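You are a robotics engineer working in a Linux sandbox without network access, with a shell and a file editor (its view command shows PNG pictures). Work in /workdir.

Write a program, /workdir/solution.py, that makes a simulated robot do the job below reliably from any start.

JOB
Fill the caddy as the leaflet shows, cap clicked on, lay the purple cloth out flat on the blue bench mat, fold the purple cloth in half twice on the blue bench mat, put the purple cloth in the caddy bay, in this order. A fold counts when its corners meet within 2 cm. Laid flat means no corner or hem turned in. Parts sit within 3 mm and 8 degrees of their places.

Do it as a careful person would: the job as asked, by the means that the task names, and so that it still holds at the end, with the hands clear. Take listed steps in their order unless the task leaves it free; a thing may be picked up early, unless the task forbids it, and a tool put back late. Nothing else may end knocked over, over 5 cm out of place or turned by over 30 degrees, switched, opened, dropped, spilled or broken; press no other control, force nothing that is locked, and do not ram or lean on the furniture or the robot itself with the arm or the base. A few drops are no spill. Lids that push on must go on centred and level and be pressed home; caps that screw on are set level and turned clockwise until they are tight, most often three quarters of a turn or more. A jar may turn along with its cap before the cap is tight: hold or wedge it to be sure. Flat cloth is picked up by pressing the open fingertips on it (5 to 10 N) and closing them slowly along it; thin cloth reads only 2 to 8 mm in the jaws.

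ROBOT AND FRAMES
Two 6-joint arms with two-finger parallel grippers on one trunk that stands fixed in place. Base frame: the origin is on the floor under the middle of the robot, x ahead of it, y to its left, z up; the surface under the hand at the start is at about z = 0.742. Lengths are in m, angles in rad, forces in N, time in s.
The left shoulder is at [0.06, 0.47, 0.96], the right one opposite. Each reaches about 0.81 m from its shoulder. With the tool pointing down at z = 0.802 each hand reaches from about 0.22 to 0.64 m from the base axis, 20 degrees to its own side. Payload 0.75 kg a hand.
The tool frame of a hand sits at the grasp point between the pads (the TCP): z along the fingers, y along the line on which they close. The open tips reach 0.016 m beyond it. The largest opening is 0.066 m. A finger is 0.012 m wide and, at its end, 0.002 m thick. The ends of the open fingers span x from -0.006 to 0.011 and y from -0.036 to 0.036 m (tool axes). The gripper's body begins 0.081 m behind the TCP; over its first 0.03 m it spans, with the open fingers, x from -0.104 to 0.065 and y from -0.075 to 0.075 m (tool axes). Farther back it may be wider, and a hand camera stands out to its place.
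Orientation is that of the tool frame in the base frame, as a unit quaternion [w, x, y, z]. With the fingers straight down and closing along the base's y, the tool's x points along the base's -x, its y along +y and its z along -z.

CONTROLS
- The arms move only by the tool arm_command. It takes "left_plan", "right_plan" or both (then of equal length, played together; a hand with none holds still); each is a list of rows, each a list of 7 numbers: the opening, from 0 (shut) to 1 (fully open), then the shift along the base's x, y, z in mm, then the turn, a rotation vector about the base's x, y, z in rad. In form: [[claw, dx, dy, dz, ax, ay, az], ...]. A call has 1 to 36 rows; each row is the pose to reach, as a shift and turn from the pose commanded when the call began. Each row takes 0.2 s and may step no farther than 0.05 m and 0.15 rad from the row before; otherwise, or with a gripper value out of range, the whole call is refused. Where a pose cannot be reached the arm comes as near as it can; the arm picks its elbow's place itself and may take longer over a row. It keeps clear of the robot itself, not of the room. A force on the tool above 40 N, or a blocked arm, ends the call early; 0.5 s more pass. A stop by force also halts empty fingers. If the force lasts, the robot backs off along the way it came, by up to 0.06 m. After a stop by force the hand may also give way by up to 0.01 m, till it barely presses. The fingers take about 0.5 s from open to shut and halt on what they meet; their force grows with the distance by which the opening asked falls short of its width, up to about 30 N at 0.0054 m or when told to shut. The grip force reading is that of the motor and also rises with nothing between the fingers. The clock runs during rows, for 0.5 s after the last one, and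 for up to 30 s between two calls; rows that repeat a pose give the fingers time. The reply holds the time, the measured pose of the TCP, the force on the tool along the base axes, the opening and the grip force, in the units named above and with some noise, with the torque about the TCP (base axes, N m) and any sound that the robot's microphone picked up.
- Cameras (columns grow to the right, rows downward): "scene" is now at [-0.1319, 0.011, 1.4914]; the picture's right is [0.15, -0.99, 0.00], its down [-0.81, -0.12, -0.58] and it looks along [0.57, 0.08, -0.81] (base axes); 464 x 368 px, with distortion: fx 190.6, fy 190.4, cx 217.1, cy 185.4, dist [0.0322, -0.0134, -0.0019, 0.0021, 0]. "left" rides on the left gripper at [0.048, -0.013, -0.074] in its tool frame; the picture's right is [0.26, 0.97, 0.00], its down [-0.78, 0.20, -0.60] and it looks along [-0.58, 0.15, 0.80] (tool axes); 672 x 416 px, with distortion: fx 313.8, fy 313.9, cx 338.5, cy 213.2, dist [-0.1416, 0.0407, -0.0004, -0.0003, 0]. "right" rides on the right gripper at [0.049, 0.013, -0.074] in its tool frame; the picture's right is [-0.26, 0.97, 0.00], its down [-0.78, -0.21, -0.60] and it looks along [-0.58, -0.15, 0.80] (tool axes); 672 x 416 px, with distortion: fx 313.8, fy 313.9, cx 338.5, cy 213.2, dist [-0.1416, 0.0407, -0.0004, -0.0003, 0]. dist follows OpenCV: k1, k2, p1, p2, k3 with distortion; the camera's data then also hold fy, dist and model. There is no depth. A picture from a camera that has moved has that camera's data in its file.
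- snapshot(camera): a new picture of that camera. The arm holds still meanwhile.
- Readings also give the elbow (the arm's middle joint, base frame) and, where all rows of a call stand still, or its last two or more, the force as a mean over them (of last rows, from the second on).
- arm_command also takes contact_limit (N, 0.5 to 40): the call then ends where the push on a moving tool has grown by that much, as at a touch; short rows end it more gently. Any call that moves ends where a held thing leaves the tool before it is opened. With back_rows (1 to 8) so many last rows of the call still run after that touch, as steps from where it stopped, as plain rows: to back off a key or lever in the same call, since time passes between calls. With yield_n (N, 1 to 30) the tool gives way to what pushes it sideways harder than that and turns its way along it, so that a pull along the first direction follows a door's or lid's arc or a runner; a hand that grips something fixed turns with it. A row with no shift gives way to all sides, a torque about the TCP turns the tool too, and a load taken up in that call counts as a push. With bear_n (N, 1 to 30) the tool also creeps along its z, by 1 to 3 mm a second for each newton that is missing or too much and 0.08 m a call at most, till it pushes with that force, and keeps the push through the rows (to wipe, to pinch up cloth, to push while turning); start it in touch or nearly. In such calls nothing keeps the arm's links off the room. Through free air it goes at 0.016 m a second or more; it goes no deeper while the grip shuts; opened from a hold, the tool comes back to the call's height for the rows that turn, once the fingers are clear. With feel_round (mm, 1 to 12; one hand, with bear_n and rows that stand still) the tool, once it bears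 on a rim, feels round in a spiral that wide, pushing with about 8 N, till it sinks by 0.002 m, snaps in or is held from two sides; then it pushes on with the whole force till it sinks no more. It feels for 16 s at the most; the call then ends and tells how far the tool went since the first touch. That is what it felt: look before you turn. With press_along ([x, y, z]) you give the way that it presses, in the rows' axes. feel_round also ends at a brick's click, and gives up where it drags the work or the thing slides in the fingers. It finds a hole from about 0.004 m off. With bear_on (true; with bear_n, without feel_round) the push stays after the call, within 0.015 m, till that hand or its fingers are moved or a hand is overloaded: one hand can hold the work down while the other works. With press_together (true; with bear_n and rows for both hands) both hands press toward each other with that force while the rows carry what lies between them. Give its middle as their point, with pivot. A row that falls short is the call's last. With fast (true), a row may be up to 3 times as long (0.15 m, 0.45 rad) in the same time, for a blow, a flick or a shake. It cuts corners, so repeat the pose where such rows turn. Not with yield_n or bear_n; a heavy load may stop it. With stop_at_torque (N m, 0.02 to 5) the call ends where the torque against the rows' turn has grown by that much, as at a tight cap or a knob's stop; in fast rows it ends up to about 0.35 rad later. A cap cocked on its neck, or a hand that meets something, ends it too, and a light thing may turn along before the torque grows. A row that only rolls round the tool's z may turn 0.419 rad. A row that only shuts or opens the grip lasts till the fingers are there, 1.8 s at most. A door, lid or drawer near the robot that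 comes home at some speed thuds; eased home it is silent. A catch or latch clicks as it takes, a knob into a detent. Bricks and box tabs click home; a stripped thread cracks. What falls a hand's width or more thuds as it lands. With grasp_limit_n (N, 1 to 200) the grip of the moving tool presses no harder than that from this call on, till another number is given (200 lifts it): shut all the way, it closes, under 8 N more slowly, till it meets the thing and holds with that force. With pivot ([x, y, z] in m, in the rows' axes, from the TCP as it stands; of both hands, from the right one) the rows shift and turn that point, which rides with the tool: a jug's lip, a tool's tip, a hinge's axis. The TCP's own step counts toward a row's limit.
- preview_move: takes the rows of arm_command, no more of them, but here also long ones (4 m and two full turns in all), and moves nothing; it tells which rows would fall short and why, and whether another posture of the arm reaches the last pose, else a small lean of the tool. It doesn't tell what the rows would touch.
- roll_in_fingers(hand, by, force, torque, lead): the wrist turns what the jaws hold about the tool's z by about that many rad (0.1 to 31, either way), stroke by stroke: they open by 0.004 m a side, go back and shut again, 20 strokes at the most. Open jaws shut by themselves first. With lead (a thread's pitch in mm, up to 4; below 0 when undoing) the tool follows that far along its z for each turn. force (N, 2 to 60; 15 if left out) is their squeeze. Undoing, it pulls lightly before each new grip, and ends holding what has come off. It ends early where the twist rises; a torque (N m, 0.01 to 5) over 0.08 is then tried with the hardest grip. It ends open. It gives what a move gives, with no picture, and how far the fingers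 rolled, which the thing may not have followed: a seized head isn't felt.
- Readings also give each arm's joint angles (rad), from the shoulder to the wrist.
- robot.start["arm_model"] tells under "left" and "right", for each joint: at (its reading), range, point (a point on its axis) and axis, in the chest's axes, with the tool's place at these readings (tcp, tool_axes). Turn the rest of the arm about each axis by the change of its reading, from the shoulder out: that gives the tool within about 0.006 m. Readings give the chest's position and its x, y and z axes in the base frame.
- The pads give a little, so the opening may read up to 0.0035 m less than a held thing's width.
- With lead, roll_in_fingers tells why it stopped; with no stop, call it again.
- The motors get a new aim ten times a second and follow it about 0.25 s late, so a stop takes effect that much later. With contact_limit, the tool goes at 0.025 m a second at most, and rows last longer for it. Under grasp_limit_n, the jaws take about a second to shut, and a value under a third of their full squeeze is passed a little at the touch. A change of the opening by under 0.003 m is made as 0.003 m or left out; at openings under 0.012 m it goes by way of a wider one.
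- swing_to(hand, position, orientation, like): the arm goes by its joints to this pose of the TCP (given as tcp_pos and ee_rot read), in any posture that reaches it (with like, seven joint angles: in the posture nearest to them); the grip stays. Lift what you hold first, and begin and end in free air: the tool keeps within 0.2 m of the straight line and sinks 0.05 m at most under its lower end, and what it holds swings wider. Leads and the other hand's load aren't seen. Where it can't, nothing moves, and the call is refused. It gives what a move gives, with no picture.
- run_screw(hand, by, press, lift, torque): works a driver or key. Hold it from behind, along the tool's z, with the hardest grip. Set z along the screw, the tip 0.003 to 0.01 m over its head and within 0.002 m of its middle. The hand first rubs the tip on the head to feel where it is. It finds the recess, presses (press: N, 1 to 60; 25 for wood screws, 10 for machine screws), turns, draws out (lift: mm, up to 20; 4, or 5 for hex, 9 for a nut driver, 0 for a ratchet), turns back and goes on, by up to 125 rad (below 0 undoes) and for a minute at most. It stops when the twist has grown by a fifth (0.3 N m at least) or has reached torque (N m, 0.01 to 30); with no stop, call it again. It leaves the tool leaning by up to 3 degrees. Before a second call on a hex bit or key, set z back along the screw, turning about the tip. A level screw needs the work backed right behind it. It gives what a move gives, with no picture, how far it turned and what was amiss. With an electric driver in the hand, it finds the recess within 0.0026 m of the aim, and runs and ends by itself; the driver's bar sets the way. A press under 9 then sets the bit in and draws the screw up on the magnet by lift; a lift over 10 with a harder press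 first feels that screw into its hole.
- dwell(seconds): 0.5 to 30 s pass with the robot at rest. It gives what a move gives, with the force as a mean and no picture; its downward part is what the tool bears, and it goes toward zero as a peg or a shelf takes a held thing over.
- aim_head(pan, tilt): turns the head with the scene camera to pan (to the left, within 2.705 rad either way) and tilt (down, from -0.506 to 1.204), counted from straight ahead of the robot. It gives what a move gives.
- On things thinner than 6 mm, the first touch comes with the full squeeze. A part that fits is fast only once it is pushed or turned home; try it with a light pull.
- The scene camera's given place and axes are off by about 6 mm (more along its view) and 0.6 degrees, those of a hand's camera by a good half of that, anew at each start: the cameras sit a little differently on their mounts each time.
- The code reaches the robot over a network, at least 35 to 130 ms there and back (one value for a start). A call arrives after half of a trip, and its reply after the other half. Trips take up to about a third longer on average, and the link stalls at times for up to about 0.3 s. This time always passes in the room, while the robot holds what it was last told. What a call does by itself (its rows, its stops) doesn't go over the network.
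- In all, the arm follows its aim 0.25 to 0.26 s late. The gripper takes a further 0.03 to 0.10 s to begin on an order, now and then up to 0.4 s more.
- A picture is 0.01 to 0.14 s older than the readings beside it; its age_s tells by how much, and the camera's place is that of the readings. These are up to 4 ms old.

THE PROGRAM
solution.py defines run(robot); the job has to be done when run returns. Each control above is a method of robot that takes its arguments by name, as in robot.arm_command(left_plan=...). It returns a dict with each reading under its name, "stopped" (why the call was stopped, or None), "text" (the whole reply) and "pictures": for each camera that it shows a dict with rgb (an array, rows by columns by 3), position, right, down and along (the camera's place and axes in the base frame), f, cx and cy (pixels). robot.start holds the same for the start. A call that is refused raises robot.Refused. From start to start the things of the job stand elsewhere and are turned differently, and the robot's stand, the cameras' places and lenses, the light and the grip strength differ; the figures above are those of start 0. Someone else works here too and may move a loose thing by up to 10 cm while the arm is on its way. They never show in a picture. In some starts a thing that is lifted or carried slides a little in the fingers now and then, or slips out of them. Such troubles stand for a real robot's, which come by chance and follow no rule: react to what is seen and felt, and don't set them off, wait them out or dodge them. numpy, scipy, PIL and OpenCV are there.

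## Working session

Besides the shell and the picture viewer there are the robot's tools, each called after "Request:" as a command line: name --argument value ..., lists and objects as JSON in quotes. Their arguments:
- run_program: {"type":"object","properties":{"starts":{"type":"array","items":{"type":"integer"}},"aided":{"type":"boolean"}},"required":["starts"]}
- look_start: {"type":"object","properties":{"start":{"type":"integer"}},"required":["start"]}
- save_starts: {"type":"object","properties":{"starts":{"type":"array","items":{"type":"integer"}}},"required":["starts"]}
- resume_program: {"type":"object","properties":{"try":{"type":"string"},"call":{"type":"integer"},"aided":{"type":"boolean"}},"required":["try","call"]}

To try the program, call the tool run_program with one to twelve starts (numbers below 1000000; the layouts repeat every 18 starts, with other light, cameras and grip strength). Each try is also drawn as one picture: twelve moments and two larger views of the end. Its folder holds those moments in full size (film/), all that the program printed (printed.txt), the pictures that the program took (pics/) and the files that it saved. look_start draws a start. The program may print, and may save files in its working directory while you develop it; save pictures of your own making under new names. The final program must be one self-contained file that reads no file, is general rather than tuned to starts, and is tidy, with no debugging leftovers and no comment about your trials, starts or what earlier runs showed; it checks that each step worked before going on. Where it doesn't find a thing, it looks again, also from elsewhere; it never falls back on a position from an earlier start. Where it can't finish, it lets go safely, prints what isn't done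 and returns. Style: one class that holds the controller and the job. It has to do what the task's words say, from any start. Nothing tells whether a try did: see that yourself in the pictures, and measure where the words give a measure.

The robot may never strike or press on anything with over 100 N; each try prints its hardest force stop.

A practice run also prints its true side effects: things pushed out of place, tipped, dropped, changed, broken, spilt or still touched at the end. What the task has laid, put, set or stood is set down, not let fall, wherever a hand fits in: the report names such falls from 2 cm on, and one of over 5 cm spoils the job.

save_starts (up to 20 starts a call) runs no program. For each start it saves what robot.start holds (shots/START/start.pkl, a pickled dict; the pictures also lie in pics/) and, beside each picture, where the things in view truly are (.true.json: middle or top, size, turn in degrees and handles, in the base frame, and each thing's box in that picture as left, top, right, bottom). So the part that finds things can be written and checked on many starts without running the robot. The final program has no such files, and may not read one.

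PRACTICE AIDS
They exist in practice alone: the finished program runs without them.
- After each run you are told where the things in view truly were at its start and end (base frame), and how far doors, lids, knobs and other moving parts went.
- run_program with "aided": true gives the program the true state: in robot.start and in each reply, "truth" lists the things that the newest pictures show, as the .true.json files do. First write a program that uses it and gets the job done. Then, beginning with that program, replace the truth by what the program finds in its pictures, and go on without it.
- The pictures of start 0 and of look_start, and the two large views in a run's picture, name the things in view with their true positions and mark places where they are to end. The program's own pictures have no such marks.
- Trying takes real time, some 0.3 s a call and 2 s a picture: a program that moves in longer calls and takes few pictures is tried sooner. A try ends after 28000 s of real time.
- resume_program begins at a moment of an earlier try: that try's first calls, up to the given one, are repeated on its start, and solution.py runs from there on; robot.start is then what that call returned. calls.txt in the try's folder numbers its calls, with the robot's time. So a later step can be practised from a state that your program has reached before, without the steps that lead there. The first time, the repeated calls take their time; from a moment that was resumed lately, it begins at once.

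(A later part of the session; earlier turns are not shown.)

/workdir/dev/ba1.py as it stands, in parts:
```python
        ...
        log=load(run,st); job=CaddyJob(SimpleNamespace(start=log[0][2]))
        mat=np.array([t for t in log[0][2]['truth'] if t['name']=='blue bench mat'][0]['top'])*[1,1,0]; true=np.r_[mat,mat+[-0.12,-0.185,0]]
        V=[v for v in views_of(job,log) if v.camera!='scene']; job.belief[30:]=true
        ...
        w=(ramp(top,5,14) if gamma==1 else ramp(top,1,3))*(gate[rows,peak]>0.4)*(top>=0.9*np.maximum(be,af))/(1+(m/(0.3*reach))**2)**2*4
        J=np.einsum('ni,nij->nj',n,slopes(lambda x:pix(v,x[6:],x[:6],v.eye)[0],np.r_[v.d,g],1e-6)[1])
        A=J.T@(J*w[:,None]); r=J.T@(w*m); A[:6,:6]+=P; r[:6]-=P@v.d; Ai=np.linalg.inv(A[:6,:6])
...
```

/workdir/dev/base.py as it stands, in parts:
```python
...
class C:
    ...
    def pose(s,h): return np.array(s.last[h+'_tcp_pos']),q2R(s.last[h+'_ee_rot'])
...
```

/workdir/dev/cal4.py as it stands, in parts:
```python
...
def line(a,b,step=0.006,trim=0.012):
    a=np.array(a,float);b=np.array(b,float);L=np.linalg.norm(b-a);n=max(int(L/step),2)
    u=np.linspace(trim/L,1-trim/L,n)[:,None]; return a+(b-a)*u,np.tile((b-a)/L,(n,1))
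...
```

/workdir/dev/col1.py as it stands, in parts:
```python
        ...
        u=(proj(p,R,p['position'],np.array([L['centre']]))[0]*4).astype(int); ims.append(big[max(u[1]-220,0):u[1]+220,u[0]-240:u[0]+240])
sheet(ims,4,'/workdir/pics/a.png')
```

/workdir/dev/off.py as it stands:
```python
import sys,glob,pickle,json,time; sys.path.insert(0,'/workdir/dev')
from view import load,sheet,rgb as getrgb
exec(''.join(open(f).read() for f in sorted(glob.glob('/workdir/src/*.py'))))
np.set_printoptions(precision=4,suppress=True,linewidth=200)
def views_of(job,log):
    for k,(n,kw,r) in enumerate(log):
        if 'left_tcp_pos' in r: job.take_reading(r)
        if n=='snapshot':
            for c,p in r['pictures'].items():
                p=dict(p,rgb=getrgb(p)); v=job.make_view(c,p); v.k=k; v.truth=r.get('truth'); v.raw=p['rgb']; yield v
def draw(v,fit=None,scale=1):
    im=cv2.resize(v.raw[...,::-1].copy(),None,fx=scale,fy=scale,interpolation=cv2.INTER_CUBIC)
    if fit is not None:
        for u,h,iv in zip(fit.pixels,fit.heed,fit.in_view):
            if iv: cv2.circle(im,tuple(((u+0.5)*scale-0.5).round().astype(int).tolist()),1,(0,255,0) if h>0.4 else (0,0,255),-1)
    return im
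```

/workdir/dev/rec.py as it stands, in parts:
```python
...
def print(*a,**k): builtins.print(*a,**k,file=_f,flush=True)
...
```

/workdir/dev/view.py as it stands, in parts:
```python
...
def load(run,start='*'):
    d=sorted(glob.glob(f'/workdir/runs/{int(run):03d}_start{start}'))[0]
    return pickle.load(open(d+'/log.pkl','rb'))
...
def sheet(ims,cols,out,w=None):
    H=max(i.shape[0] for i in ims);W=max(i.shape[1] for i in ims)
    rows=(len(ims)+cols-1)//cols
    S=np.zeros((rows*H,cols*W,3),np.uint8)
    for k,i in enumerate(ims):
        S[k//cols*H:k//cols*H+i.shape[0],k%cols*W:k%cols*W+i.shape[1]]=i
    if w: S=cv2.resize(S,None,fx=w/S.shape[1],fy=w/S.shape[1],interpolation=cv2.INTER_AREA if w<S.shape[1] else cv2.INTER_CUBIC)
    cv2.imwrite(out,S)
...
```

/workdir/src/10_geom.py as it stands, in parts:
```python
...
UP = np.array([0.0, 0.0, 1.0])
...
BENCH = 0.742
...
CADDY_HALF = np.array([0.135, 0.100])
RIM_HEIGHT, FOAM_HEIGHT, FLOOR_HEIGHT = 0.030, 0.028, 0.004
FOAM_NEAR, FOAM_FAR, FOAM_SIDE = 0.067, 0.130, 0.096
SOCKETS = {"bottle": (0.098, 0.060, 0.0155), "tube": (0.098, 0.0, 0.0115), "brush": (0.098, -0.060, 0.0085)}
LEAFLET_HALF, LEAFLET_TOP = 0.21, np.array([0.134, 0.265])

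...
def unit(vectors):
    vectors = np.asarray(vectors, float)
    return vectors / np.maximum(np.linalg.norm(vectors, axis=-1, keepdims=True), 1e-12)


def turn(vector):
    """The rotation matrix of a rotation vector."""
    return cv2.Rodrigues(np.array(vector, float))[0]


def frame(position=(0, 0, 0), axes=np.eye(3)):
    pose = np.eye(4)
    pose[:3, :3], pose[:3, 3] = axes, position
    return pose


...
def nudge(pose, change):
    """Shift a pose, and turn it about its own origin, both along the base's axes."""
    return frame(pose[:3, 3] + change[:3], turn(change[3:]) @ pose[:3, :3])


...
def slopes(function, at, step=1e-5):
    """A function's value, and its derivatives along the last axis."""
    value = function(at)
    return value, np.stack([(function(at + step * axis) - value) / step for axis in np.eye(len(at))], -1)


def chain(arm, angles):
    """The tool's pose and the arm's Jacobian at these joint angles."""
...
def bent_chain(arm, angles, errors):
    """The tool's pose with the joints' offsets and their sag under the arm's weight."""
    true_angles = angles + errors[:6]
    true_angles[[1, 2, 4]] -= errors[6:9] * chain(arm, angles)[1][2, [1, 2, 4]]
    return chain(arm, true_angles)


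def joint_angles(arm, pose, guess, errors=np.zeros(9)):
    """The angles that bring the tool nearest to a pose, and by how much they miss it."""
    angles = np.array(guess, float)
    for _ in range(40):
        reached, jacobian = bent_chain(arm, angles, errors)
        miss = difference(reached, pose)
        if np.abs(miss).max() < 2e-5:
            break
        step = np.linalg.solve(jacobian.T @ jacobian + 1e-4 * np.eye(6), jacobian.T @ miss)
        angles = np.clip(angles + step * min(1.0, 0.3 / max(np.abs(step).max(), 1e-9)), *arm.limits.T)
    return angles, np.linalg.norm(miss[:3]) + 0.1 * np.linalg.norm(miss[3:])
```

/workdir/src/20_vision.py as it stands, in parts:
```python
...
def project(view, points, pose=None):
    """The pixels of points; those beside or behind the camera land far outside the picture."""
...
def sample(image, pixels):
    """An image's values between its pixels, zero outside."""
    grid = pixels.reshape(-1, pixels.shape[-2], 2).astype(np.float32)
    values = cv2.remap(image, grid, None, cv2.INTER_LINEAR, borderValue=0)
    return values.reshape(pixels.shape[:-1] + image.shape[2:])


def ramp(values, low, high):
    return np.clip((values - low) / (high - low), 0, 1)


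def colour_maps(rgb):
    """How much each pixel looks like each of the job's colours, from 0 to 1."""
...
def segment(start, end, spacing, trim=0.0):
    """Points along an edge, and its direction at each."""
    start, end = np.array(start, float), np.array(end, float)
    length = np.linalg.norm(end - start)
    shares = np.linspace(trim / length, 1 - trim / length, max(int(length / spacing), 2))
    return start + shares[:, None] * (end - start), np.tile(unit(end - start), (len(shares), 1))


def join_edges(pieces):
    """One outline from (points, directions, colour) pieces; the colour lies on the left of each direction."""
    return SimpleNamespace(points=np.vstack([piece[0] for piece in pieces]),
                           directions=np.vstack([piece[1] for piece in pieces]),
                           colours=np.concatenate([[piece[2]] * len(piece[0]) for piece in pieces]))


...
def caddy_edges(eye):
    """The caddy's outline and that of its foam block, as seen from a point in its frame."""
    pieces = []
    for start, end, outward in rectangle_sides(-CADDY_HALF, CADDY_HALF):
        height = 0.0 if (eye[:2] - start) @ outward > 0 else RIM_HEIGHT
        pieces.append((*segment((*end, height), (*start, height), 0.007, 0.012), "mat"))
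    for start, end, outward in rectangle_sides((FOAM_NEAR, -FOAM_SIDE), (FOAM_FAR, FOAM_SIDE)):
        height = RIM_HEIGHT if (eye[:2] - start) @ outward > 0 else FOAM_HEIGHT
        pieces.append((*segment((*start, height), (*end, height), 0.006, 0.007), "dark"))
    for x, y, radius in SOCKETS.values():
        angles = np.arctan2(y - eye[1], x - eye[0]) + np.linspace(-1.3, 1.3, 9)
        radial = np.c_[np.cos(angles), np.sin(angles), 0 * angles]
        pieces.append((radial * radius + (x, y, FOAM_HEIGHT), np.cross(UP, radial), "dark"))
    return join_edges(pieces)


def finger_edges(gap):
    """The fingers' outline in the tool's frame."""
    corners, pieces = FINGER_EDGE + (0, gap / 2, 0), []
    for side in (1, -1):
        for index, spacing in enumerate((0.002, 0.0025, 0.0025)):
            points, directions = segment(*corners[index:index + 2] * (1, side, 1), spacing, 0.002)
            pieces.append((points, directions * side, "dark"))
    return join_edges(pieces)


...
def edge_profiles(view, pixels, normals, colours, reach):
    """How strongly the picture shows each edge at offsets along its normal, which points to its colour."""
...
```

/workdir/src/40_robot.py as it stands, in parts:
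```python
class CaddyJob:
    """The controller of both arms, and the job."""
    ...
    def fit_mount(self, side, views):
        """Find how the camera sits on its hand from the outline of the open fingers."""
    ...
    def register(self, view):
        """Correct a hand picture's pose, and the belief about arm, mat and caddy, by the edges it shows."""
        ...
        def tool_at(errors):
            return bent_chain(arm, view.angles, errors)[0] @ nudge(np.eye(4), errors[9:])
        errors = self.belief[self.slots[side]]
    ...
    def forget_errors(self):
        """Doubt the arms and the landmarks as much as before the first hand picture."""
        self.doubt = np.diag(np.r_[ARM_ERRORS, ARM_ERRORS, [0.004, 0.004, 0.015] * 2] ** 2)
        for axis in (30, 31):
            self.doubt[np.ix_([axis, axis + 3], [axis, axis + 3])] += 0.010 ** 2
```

```bash
cd /workdir; python3 - <<'E'
import re
p='src/10_geom.py'; s=open(p).read()
s=s.replace("RIM_HEIGHT, FOAM_HEIGHT, FLOOR_HEIGHT = 0.030, 0.028, 0.004","RIM_HEIGHT, DIVIDER_HEIGHT, FOAM_HEIGHT, FLOOR_HEIGHT = 0.030, 0.029, 0.0278, 0.004")
s=s.replace("FOAM_NEAR, FOAM_FAR, FOAM_SIDE = 0.067, 0.130, 0.096","FOAM_NEAR, FOAM_FAR, FOAM_SIDE = 0.0674, 0.1325, 0.0975")
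s=s.replace('''{"bottle": (0.098, 0.060, 0.0155), "tube": (0.098, 0.0, 0.0115), "brush": (0.098, -0.060, 0.0085)}''','''{"bottle": (0.1001, 0.060, 0.0157), "tube": (0.1001, 0.0, 0.0117), "brush": (0.1001, -0.060, 0.0087)}''')
open(p,'w').write(s)
p='src/20_vision.py'; s=open(p).read()
s=s.replace("height = RIM_HEIGHT if (eye[:2] - start) @ outward > 0 else FOAM_HEIGHT","wall = DIVIDER_HEIGHT if outward[0] < 0 else RIM_HEIGHT\n        height = wall if (eye[:2] - start) @ outward > 0 else FOAM_HEIGHT")
s=s.replace('''        angles = np.arctan2(y - eye[1], x - eye[0]) + np.linspace(-1.3, 1.3, 9)
        radial = np.c_[np.cos(angles), np.sin(angles), 0 * angles]
        pieces.append((radial * radius + (x, y, FOAM_HEIGHT), np.cross(UP, radial), "dark"))''','''        radial = bearing(np.arange(16) * np.pi / 8)
        pieces.append((radial * radius + (x, y, FOAM_HEIGHT), np.cross(radial, UP), "dark"))''')
open(p,'w').write(s)
p='src/10_geom.py'; s=open(p).read()
s=s.replace('''def turn(vector):''','''def bearing(angles):
    """Level unit vectors at these headings."""
    angles = np.asarray(angles, float)
    return np.stack([np.cos(angles), np.sin(angles), 0 * angles], -1)


def turn(vector):''')
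open(p,'w').write(s)
E
cd dev; cat >> off.py <<'E'
TN={'bottle':'screen cleaner bottle','cap':'spray cap','tube':'swab tube','brush':'dust brush'}
def truth_of(log):
    T={}
    for n,kw,r in log[::-1]:
        for t in r.get('truth') or []: T[t['name']]=t
    return T
E
cat > t4.py <<'E'
from off import *
ims={n:[] for n in TN}
for run,st in ((6,14),(6,0)):
    log=load(run,st); job=CaddyJob(SimpleNamespace(start=log[0][2])); T=truth_of(log)
    mat=np.array(T['blue bench mat']['top'])*[1,1,0]; true=np.r_[mat,mat+[-0.12,-0.185,0]]
    V=[v for v in views_of(job,log) if v.camera=='right']; job.belief[30:]=true
    job.fit_mount('right',V[:4]); job.forget_errors()
    for v in V[:4]: job.register(v)
    job.forget_errors()
    for v in V:
        f=job.register(v); print(st,v.k,(f.found*1000)[:6].round(1),int(f.heed.sum()),((job.belief[30:]-true)*1000).round(1))
        for n in TN:
            p=np.array(T[TN[n]]['centre']); p[2]=BENCH; eye=v.pose[:3,3]; d=np.linalg.norm(eye-p)
            u=unit(np.cross(UP,eye-p)); a,z=np.meshgrid(np.arange(-25,25,0.2),np.arange(115,-15,-0.2))
            px=project(v,p+a[...,None]*u/1000+z[...,None]*UP/1000)
            if d<0.27 and sample(v.clear,px)[100:,60:-60].mean()>0.9:
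                im=cv2.remap(v.raw[...,::-1].copy(),px.astype(np.float32),None,cv2.INTER_CUBIC)
                for zz in range(0,115,10): cv2.line(im,(0,(115-zz)*5),(25,(115-zz)*5),(0,255,255),1); cv2.putText(im,str(zz),(0,(115-zz)*5-2),0,0.4,(0,255,255),1)
                for aa in range(-20,21,5): cv2.line(im,((aa+25)*5,0),((aa+25)*5,15),(0,255,255),1)
                cv2.putText(im,f'{st}:{v.k} el{np.degrees(np.arcsin((eye[2]-0.79)/np.linalg.norm(eye-p-UP*0.048))):.0f}',(60,640),0,0.5,(0,255,255),1)
                ims[n].append((d,im))
sheet([i for n in TN for d,i in sorted(ims[n],key=lambda x:x[0])[:2]],8,'/workdir/pics/a.png')
E
python3 t4.py
```

```text
14 4 [-0.1 -0.1  1.2 -2.   1.5 -0.1] 134 [-3.7 -1.3 -1.  -3.9 -0.3 -0.2]
14 7 [ 0.9  0.7 -1.6  0.4 -0.2 -5.5] 145 [-1.5 -0.6 -0.7 -2.4 -0.1  0.4]
14 10 [-0.2 -1.3  0.4 -3.6  1.4  2.2] 198 [-3.2 -0.9 -0.8 -3.4 -0.5 -0.3]
14 13 [-0.4  0.4  0.1  1.6 -0.1  3.9] 206 [-1.7 -0.4 -0.5 -2.9  0.1  0.7]
14 25 [ 0.4 -0.5  2.2  0.2 -4.3  0.1] 18 [-1.8 -0.3 -0.3 -3.   0.1  0.8]
14 28 [-0.3 -0.2 -0.3 -1.2  1.3 -0. ] 21 [-1.8 -0.3 -0.4 -3.   0.1  0.8]
14 31 [-0.8 -0.8  0.5  0.2  1.3 -0.1] 38 [-2.4 -0.1 -0.5 -3.7  0.3  0.6]
14 34 [ 0.   0.5 -0.3  0.1 -0.   1. ] 24 [-2.5 -0.  -0.7 -3.8  0.4  0.5]
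14 37 [-0.2 -0.7 -0.5 -4.3  0.8 -1.7] 125 [-2.8 -0.1 -0.8 -4.   0.3  0.5]
14 39 [ 0.1 -0.2 -0.1 -1.8 -0.9  0.1] 149 [-2.9 -0.  -0.8 -4.1  0.4  0.3]
14 41 [ 0.3 -0.2 -0.1 -2.  -0.8  0.6] 123 [-2.8 -0.  -0.7 -4.   0.4  0.4]
0 4 [-0.4 -0.5  0.8 -2.2  2.9 -0.8] 133 [-6.8 -2.  -1.  -6.  -0.8 -0. ]
0 7 [ 0.7  2.  -0.7 -0.2 -1.6 -2.9] 193 [-4.4 -1.  -0.6 -4.  -0.2 -0.6]
0 10 [ 0.6 -0.8  0.7  0.9  0.7  1.6] 196 [-4.8 -1.8 -0.1 -4.4 -1.  -0.3]
0 13 [-1.5  0.6 -0.7  3.8 -1.4  3.8] 229 [-4.8 -1.6  0.  -4.2 -0.9 -0.2]
0 25 [-0.2  0.1 -0.9 -0.2  1.6 -0.4] 7 [-4.7 -1.5 -0.  -4.1 -0.8 -0.2]
0 28 [-0.1  0.6  0.8  2.1 -1.7  0.5] 10 [-4.5 -1.3 -0.1 -4.  -0.5 -0.3]
0 31 [ 0.4 -0.1  0.4  0.9  0.5  0.8] 47 [-4.6 -1.4 -0.  -4.1 -0.7 -0.3]
0 34 [-0.  -0.2 -0.1 -0.3  0.5  0.3] 22 [-4.5 -1.5  0.  -4.1 -0.8 -0.2]
0 37 [-0.1  0.1  0.1 -2.4  0.3 -0.8] 122 [-4.6 -1.6 -0.1 -4.1 -0.8 -0.2]
0 39 [-1.  -0.3  0.1  1.7 -0.1 -1.6] 123 [-4.6 -1.6 -0.1 -4.2 -0.8 -0. ]
0 41 [-0.9 -0.2 -0.1  1.4  0.4 -1. ] 97 [-4.7 -1.7 -0.1 -4.3 -1.   0. ]
```

View /workdir/pics/a.png

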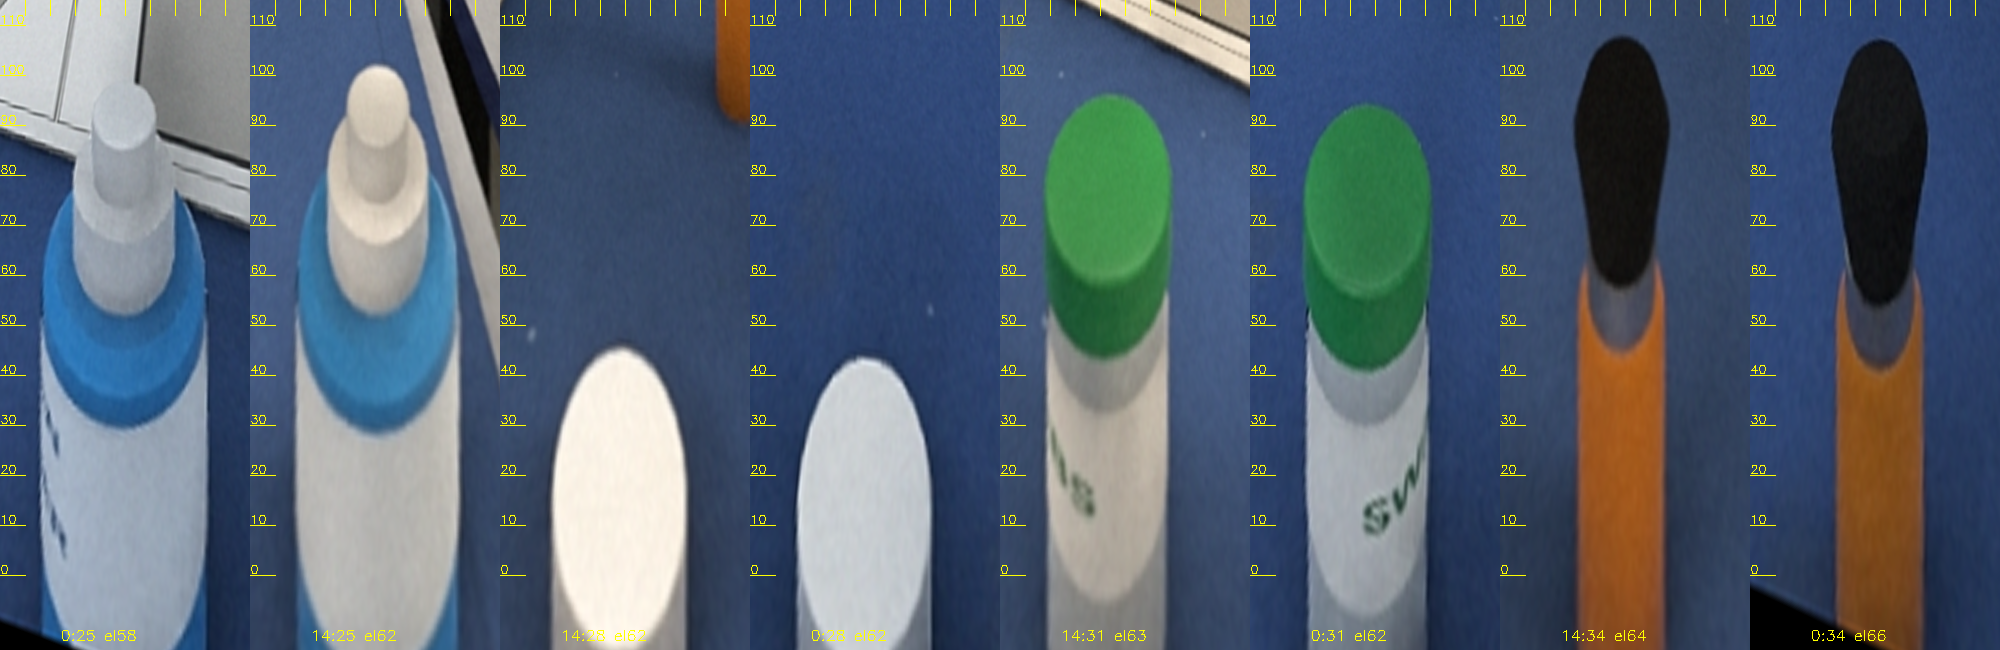

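```bash
cd /workdir; python3 - <<'E'
p='src/10_geom.py'; s=open(p).read()
s=s.replace('''LEAFLET_HALF,''','''PROFILES = {  # From the foot up: radius and height in mm, and the colour of the surface that begins there.
    "bottle": [(15, 0, "azure"), (15, 24, "light"), (15, 58, "azure"), (15, 64, "azure"), (10, 74, "light"),
               (10, 86, "light"), (5.5, 86, "light"), (5.5, 98, "light")],
    "cap": [(12.5, 0, "light"), (12.5, 28, "light")],
    "tube": [(11, 0, "light"), (11, 24, "light"), (11, 60, "light"), (11, 70, "green"), (12, 70, "green"),
             (12, 84, "green")],
    "brush": [(8, 0, "orange"), (8, 62, "orange"), (6.5, 62, "light"), (6.5, 74, "dark"), (9, 95, "dark"),
              (6, 103, "dark")],
}
LEAFLET_HALF,''',1)
s=s.replace('''    """The tool's pose with the joints' offsets and their sag under the arm's weight."""''','''    """The tool's pose with the joints' offsets, their sag under the arm's weight and the hand's own offset."""''')
s=s.replace('''    return chain(arm, true_angles)
''','''    pose, jacobian = chain(arm, true_angles)
    return pose @ nudge(np.eye(4), errors[9:]), jacobian
''')
s=s.replace("errors=np.zeros(9)","errors=np.zeros(15)")
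open(p,'w').write(s)
p='src/40_robot.py'; s=open(p).read()
s=s.replace("[0] @ nudge(np.eye(4), errors[9:])","[0]")
open(p,'w').write(s)
p='src/20_vision.py'; s=open(p).read()
s=s.replace('''def finger_edges(gap):''','''def profile_of(name):
    """A part's radii, heights and colours."""
    radii, heights, colours = zip(*PROFILES[name])
    return np.array(radii) / 1000, np.array(heights) / 1000, colours


def part_edges(name, eye):
    """The rings and flanks of a part that show from a point in its frame."""
    radii, heights, colours = profile_of(name)
    ring = bearing(np.arange(24) * np.pi / 12)
    pieces = [(ring * radius + UP * height, np.cross(UP, ring), colour)
              for radius, height, colour in zip(radii, heights, colours)]
    for index in np.flatnonzero(np.diff(heights) > 0.004):
        ends = slice(index, index + 2)
        taper = (radii[index + 1] - radii[index]) / (heights[index + 1] - heights[index])
        touch = (radii[index] + taper * (eye[2] - heights[index])) / np.hypot(*eye[:2])
        for side in (1, -1) if abs(touch) < 1 else ():
            flank = radii[ends, None] * bearing(np.arctan2(eye[1], eye[0]) + side * np.arccos(touch))
            points, directions = segment(*flank + heights[ends, None] * UP, 0.003, 0.0015)
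            pieces.append((points, directions * side, colours[index]))
    edges = join_edges(pieces)
    rays = edges.points[:, None] + unit(eye - edges.points)[:, None] * np.arange(0.001, 0.1, 0.001)[:, None]
    girth = np.interp(rays[..., 2], heights, radii, left=0, right=0)
    shown = np.all(np.linalg.norm(rays[..., :2], axis=-1) > girth - 0.0002, 1)
    return SimpleNamespace(**{key: values[shown] for key, values in vars(edges).items()})


def finger_edges(gap):''')
open(p,'w').write(s)
E
cd dev; cat > t5.py <<'E'
from off import *
import os
if not os.path.exists('pv.pkl'):
    VS=[]
    for run,st in ((6,14),(6,0),(4,16),(4,10),(4,3)):
        log=load(run,st); job=CaddyJob(SimpleNamespace(start=log[0][2])); T=truth_of(log)
        mat=np.array(T['blue bench mat']['top'])*[1,1,0]; true=np.r_[mat,mat+[-0.12,-0.185,0]]
        V=[v for v in views_of(job,log) if v.camera=='right']; job.belief[30:]=true
        job.fit_mount('right',[v for v in V if v.gap>0.064][:4])
        for n in range(2):
            job.forget_errors(); job.belief[30:]=true; job.doubt[30:,30:]*=1e-4
            for v in V: job.register(v)
        for v in V:
            for n in TN:
                p=np.array(T[TN[n]]['centre']); p[2]=BENCH; d=np.linalg.norm(v.pose[:3,3]-p)
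                if d<0.36 and sample(v.clear,project(v,p+np.linspace(0,T[TN[n]]['size'][2],9)[:,None]*UP)).min()>0.9:
                    VS.append(SimpleNamespace(raw=v.raw,clear=v.clear.astype(np.uint8),pose=v.pose,focal=v.focal,centre=v.centre,distortion=v.distortion,p=p,n=n,d=d,st=st,k=v.k))
    pickle.dump(VS,open('pv.pkl','wb'))
VS=pickle.load(open('pv.pkl','rb')); ims=[]
for n in TN:
    L=sorted([v for v in VS if v.n==n],key=lambda v:v.d); print(n,len(L))
    for v in L[:2]+L[2:14:4]:
        E=part_edges(n,v.pose[:3,3]-v.p); px=project(v,E.points+v.p); c=px.mean(0); sc=330/np.ptp(px,axis=0).max()
        A=np.array([[-sc,0,200+c[0]*sc],[0,-sc,200+c[1]*sc]]); im=cv2.warpAffine(v.raw[...,::-1].copy(),A,(400,400),flags=cv2.INTER_CUBIC)
        for u in px: cv2.circle(im,tuple((A@np.r_[u,1]).round().astype(int).tolist()),1,(0,0,255),-1)
        ims.append(im)
    while len(ims)%5: ims.append(ims[-1]*0)
sheet(ims,5,'/workdir/pics/a.png',1600)
E
python3 t5.py
```

```text
bottle 5
cap 10
tube 5
brush 8
```

View /workdir/pics/a.png

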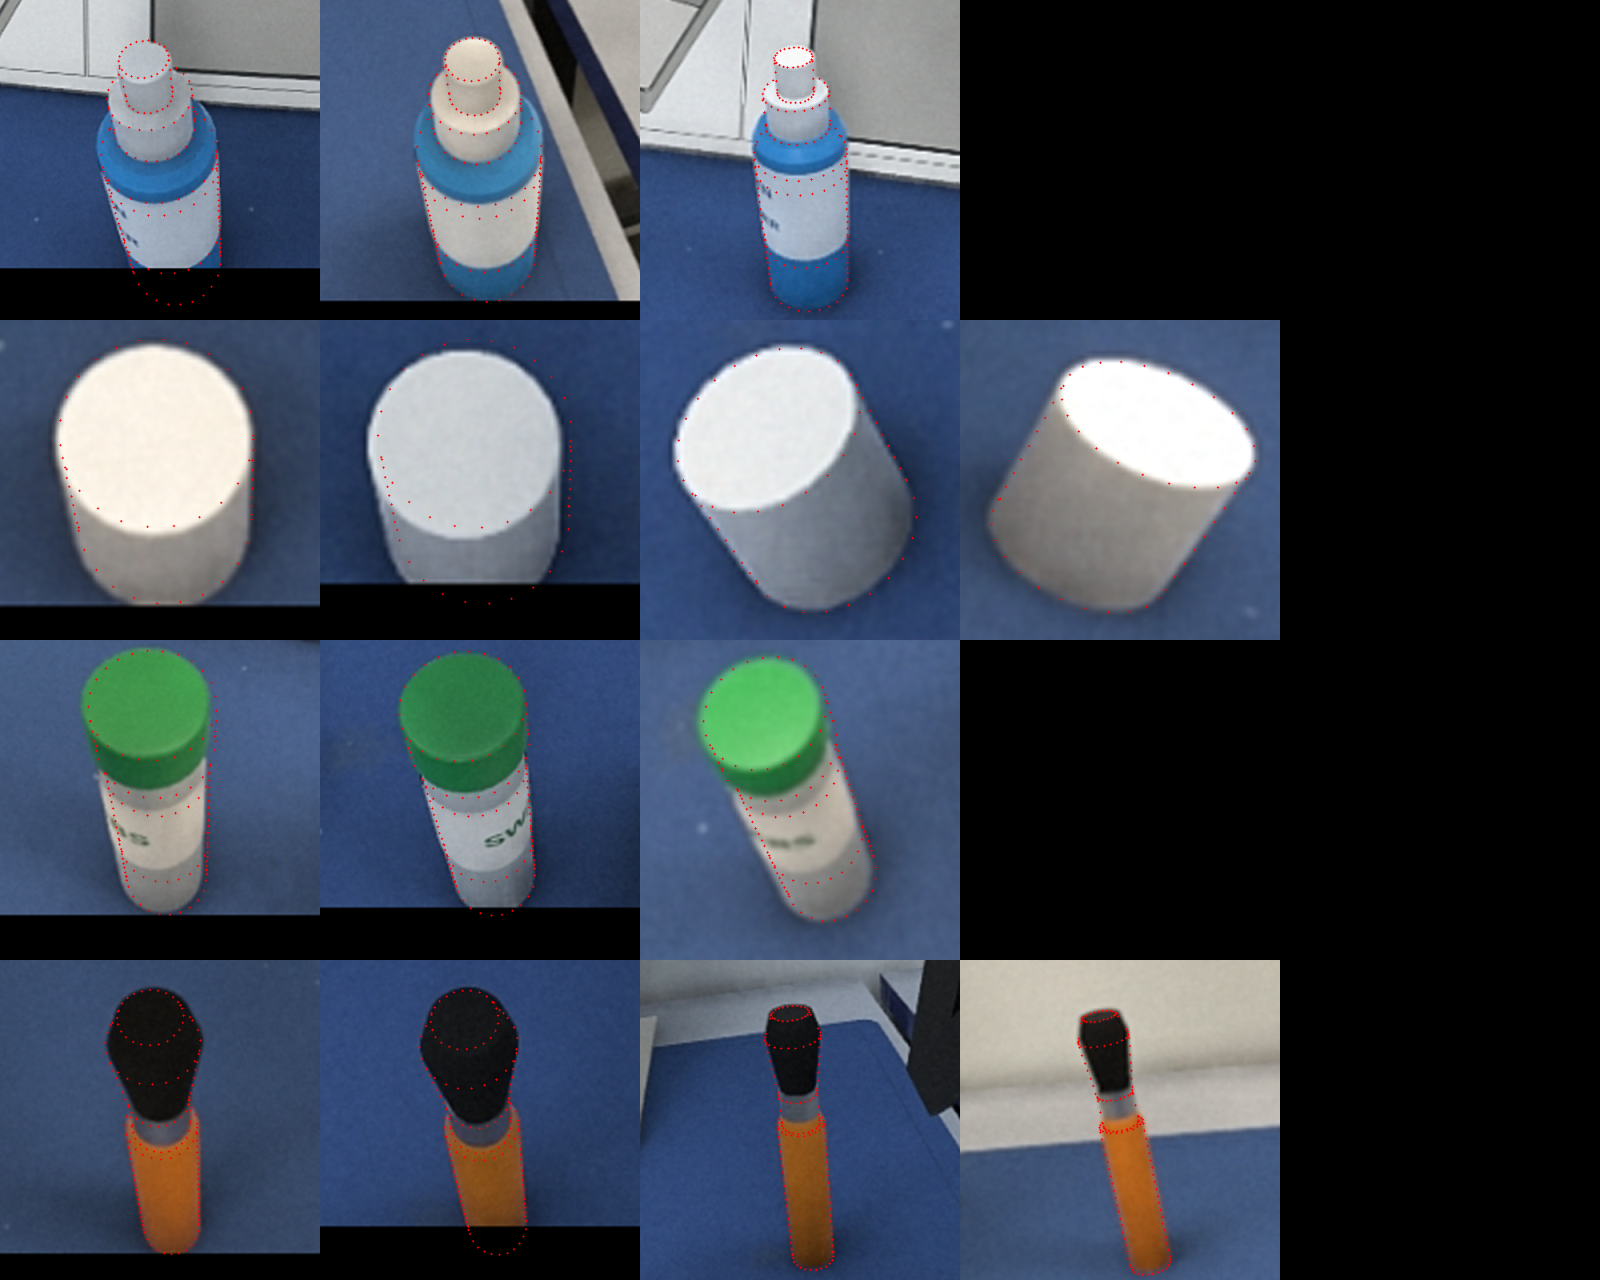

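```bash
cd /workdir/dev; cat > ba2.py <<'E'
from off import *
VS=pickle.load(open('pv.pkl','rb'))
PROFILES['bottle']=[(15,0,'azure'),(15,26,'light'),(15,66,'azure'),(15,70,'azure'),(10,77,'light'),(10,88,'light'),(6,88,'light'),(6,98,'light')]
PROFILES['tube']=[(11,0,'light'),(11,29,'light'),(11,64,'light'),(11,72,'green'),(12,72,'green'),(12,84,'green')]
PROFILES['brush']=[(8,0,'orange'),(8,62,'orange'),(6.5,65,'light'),(6.5,75,'dark'),(9,95,'dark'),(6.5,103,'dark')]
ims=[]
for n in TN:
    L=sorted([v for v in VS if v.n==n],key=lambda v:v.d)
    for v in L: v.rgb=cv2.GaussianBlur(v.raw.astype(np.float32),(0,0),0.7); v.maps=colour_maps(v.rgb); v.clear=v.clear.astype(np.float32); v.dd=np.zeros(3)
    R,Z,C=profile_of(n); g=np.r_[R,Z]; g0=g.copy(); K=len(R); sg=np.r_[[0.001]*K,[0.004]*K]; sg[[0,K,-1]]=1e-5
    for it,reach in enumerate((4,4,3,3,2,2,2)):
        H=np.diag(1/sg**2); b=-(g-g0)/sg**2; st=[]; res=[]
        PROFILES[n]=list(zip(g[:K]*1000,g[K:]*1000,C))
        for v in L:
            E=part_edges(n,v.pose[:3,3]-v.p-v.dd); rz=np.c_[np.hypot(*E.points[:,:2].T),E.points[:,2]]; rad=unit(E.points*[1,1,0])
            V=np.c_[g[:K],g[K:]]; W=np.zeros((len(rz),K))
            for i,x in enumerate(rz):
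                d=np.linalg.norm(V-x,axis=1)
                if d.min()<1e-7: W[i,d.argmin()]=1
                else:
                    j=np.argmin(d[:-1]+d[1:]-np.linalg.norm(np.diff(V,axis=0),axis=1)); W[i,j]=d[j+1]/(d[j]+d[j+1]); W[i,j+1]=1-W[i,j]
            f=lambda x:project(v,rad*(W@x[3:3+K])[:,None]+UP*(W@x[3+K:])[:,None]+v.p+x[:3])
            p,J=slopes(f,np.r_[v.dd,g],1e-6); al=unit(project(v,E.points+v.p+v.dd+1e-4*E.directions)-p); nn=np.c_[al[:,1],-al[:,0]]; J=np.einsum('ni,nij->nj',nn,J)
            offsets,step,gate=edge_profiles(v,p,nn,E.colours,reach); rows=np.arange(len(p))
            peak=np.clip(np.argmax(step*gate*np.exp(-(offsets/reach)**2/2),1),1,len(offsets)-2)
            be,top,af=step[rows,peak-1],step[rows,peak],step[rows,peak+1]
            m=offsets[peak]+np.clip((be-af)/np.minimum(be-2*top+af,-1e-6),-2,2)/4
            w=ramp(top,5,14)*(gate[rows,peak]>0.4)*(top>=0.9*np.maximum(be,af))/(1+(m/(0.4*reach))**2)**2*2
            P=np.diag(1/np.array([.0015,.0015,.0007])**2)
            A=J.T@(J*w[:,None]); r=J.T@(w*m); A[:3,:3]+=P; r[:3]-=P@v.dd; Ai=np.linalg.inv(A[:3,:3])
            if it>0: H+=A[3:,3:]-A[3:,:3]@Ai@A[:3,3:]; b+=r[3:]-A[3:,:3]@Ai@r[:3]
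            st.append((Ai,A[:3,3:],r[:3])); res+=list(m[w>0.5]); v.px=p; v.w=w
        dg=np.linalg.solve(H,b); g+=dg
        for v,(Ai,B,r) in zip(L,st): v.dd+=Ai@(r-B@dg)
    print(n,np.std(res).round(2),(np.c_[g[:K],g[K:]]*1000).round(1).tolist(),(np.sqrt(np.diag(np.linalg.inv(H)))*1000).round(1)); print((np.array([v.dd for v in L]).T*1000).round(1))
    for v in L[:2]+L[2:7:4]:
        px=v.px; c=px.mean(0); sc=330/np.ptp(px,axis=0).max()
        A=np.array([[-sc,0,150+c[0]*sc],[0,-sc,200+c[1]*sc]]); im=cv2.warpAffine(v.raw[...,::-1].copy(),A,(300,400),flags=cv2.INTER_CUBIC)
        for u,w in zip(px,v.w): cv2.circle(im,tuple((A@np.r_[u,1]).round().astype(int).tolist()),1,(0,255,0) if w>0.5 else (0,0,255),-1)
        if n!='cap': ims.append(im)
sheet(ims,5,'/workdir/pics/a.png',1500)
E
python3 ba2.py
```

```text
bottle 0.27 [[15.0, 0.0], [15.5, 27.9], [15.4, 66.2], [15.0, 70.2], [9.6, 74.4], [9.6, 86.3], [6.0, 87.3], [6.0, 98.0]] [0.  0.1 0.1 0.1 0.1 0.1 0.1 0.  0.  0.2 0.2 0.1 0.1 0.1 0.1 0. ]
[[-0.6  0.4  1.4  1.1 -0.2]
 [-0.1 -0.1  0.3  0.5  1. ]
 [-0.4 -0.9 -0.7 -0.3  0. ]]
cap 0.23 [[12.5, 0.0], [12.5, 28.0]] [0. 0. 0. 0.]
[[-0.9 -1.6  0.1 -0.1 -0.4  0.1 -0.  -0.1 -0.  -0.1]
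 [ 0.3  0.8  0.9  0.1  0.   0.   0.4  1.1  0.3  0.2]
 [-0.1 -0.8 -0.2 -0.1  0.2 -0.2  0.3  0.1 -0.2 -0.1]]
tube 0.27 [[11.0, 0.0], [11.4, 31.7], [11.6, 62.4], [11.7, 71.7], [11.7, 71.7], [11.9, 84.0]] [0.  0.1 0.1 0.1 0.1 0.  0.  0.3 0.3 0.3 0.2 0. ]
[[-0.3  0.1  0.2  0.2  0.4]
 [ 1.4  0.2  1.2  0.2  0.9]
 [ 0.5 -0.4 -0.1 -0.4 -0.4]]
brush 0.26 [[8.0, 0.0], [8.1, 59.5], [6.5, 65.8], [6.0, 75.9], [8.9, 95.6], [7.0, 103.0]] [0.  0.  0.1 0.1 0.1 0.1 0.  0.3 0.1 0.1 0.2 0. ]
[[-0.5 -0.5  1.4  0.8  0.9  2.3  2.4  1. ]
 [-0.4 -0.2 -0.3 -0.2 -0.8 -0.   0.4  0.1]
 [ 0.1  0.3 -0.4 -0.3 -0.2 -0.4 -0.4 -0.9]]
```

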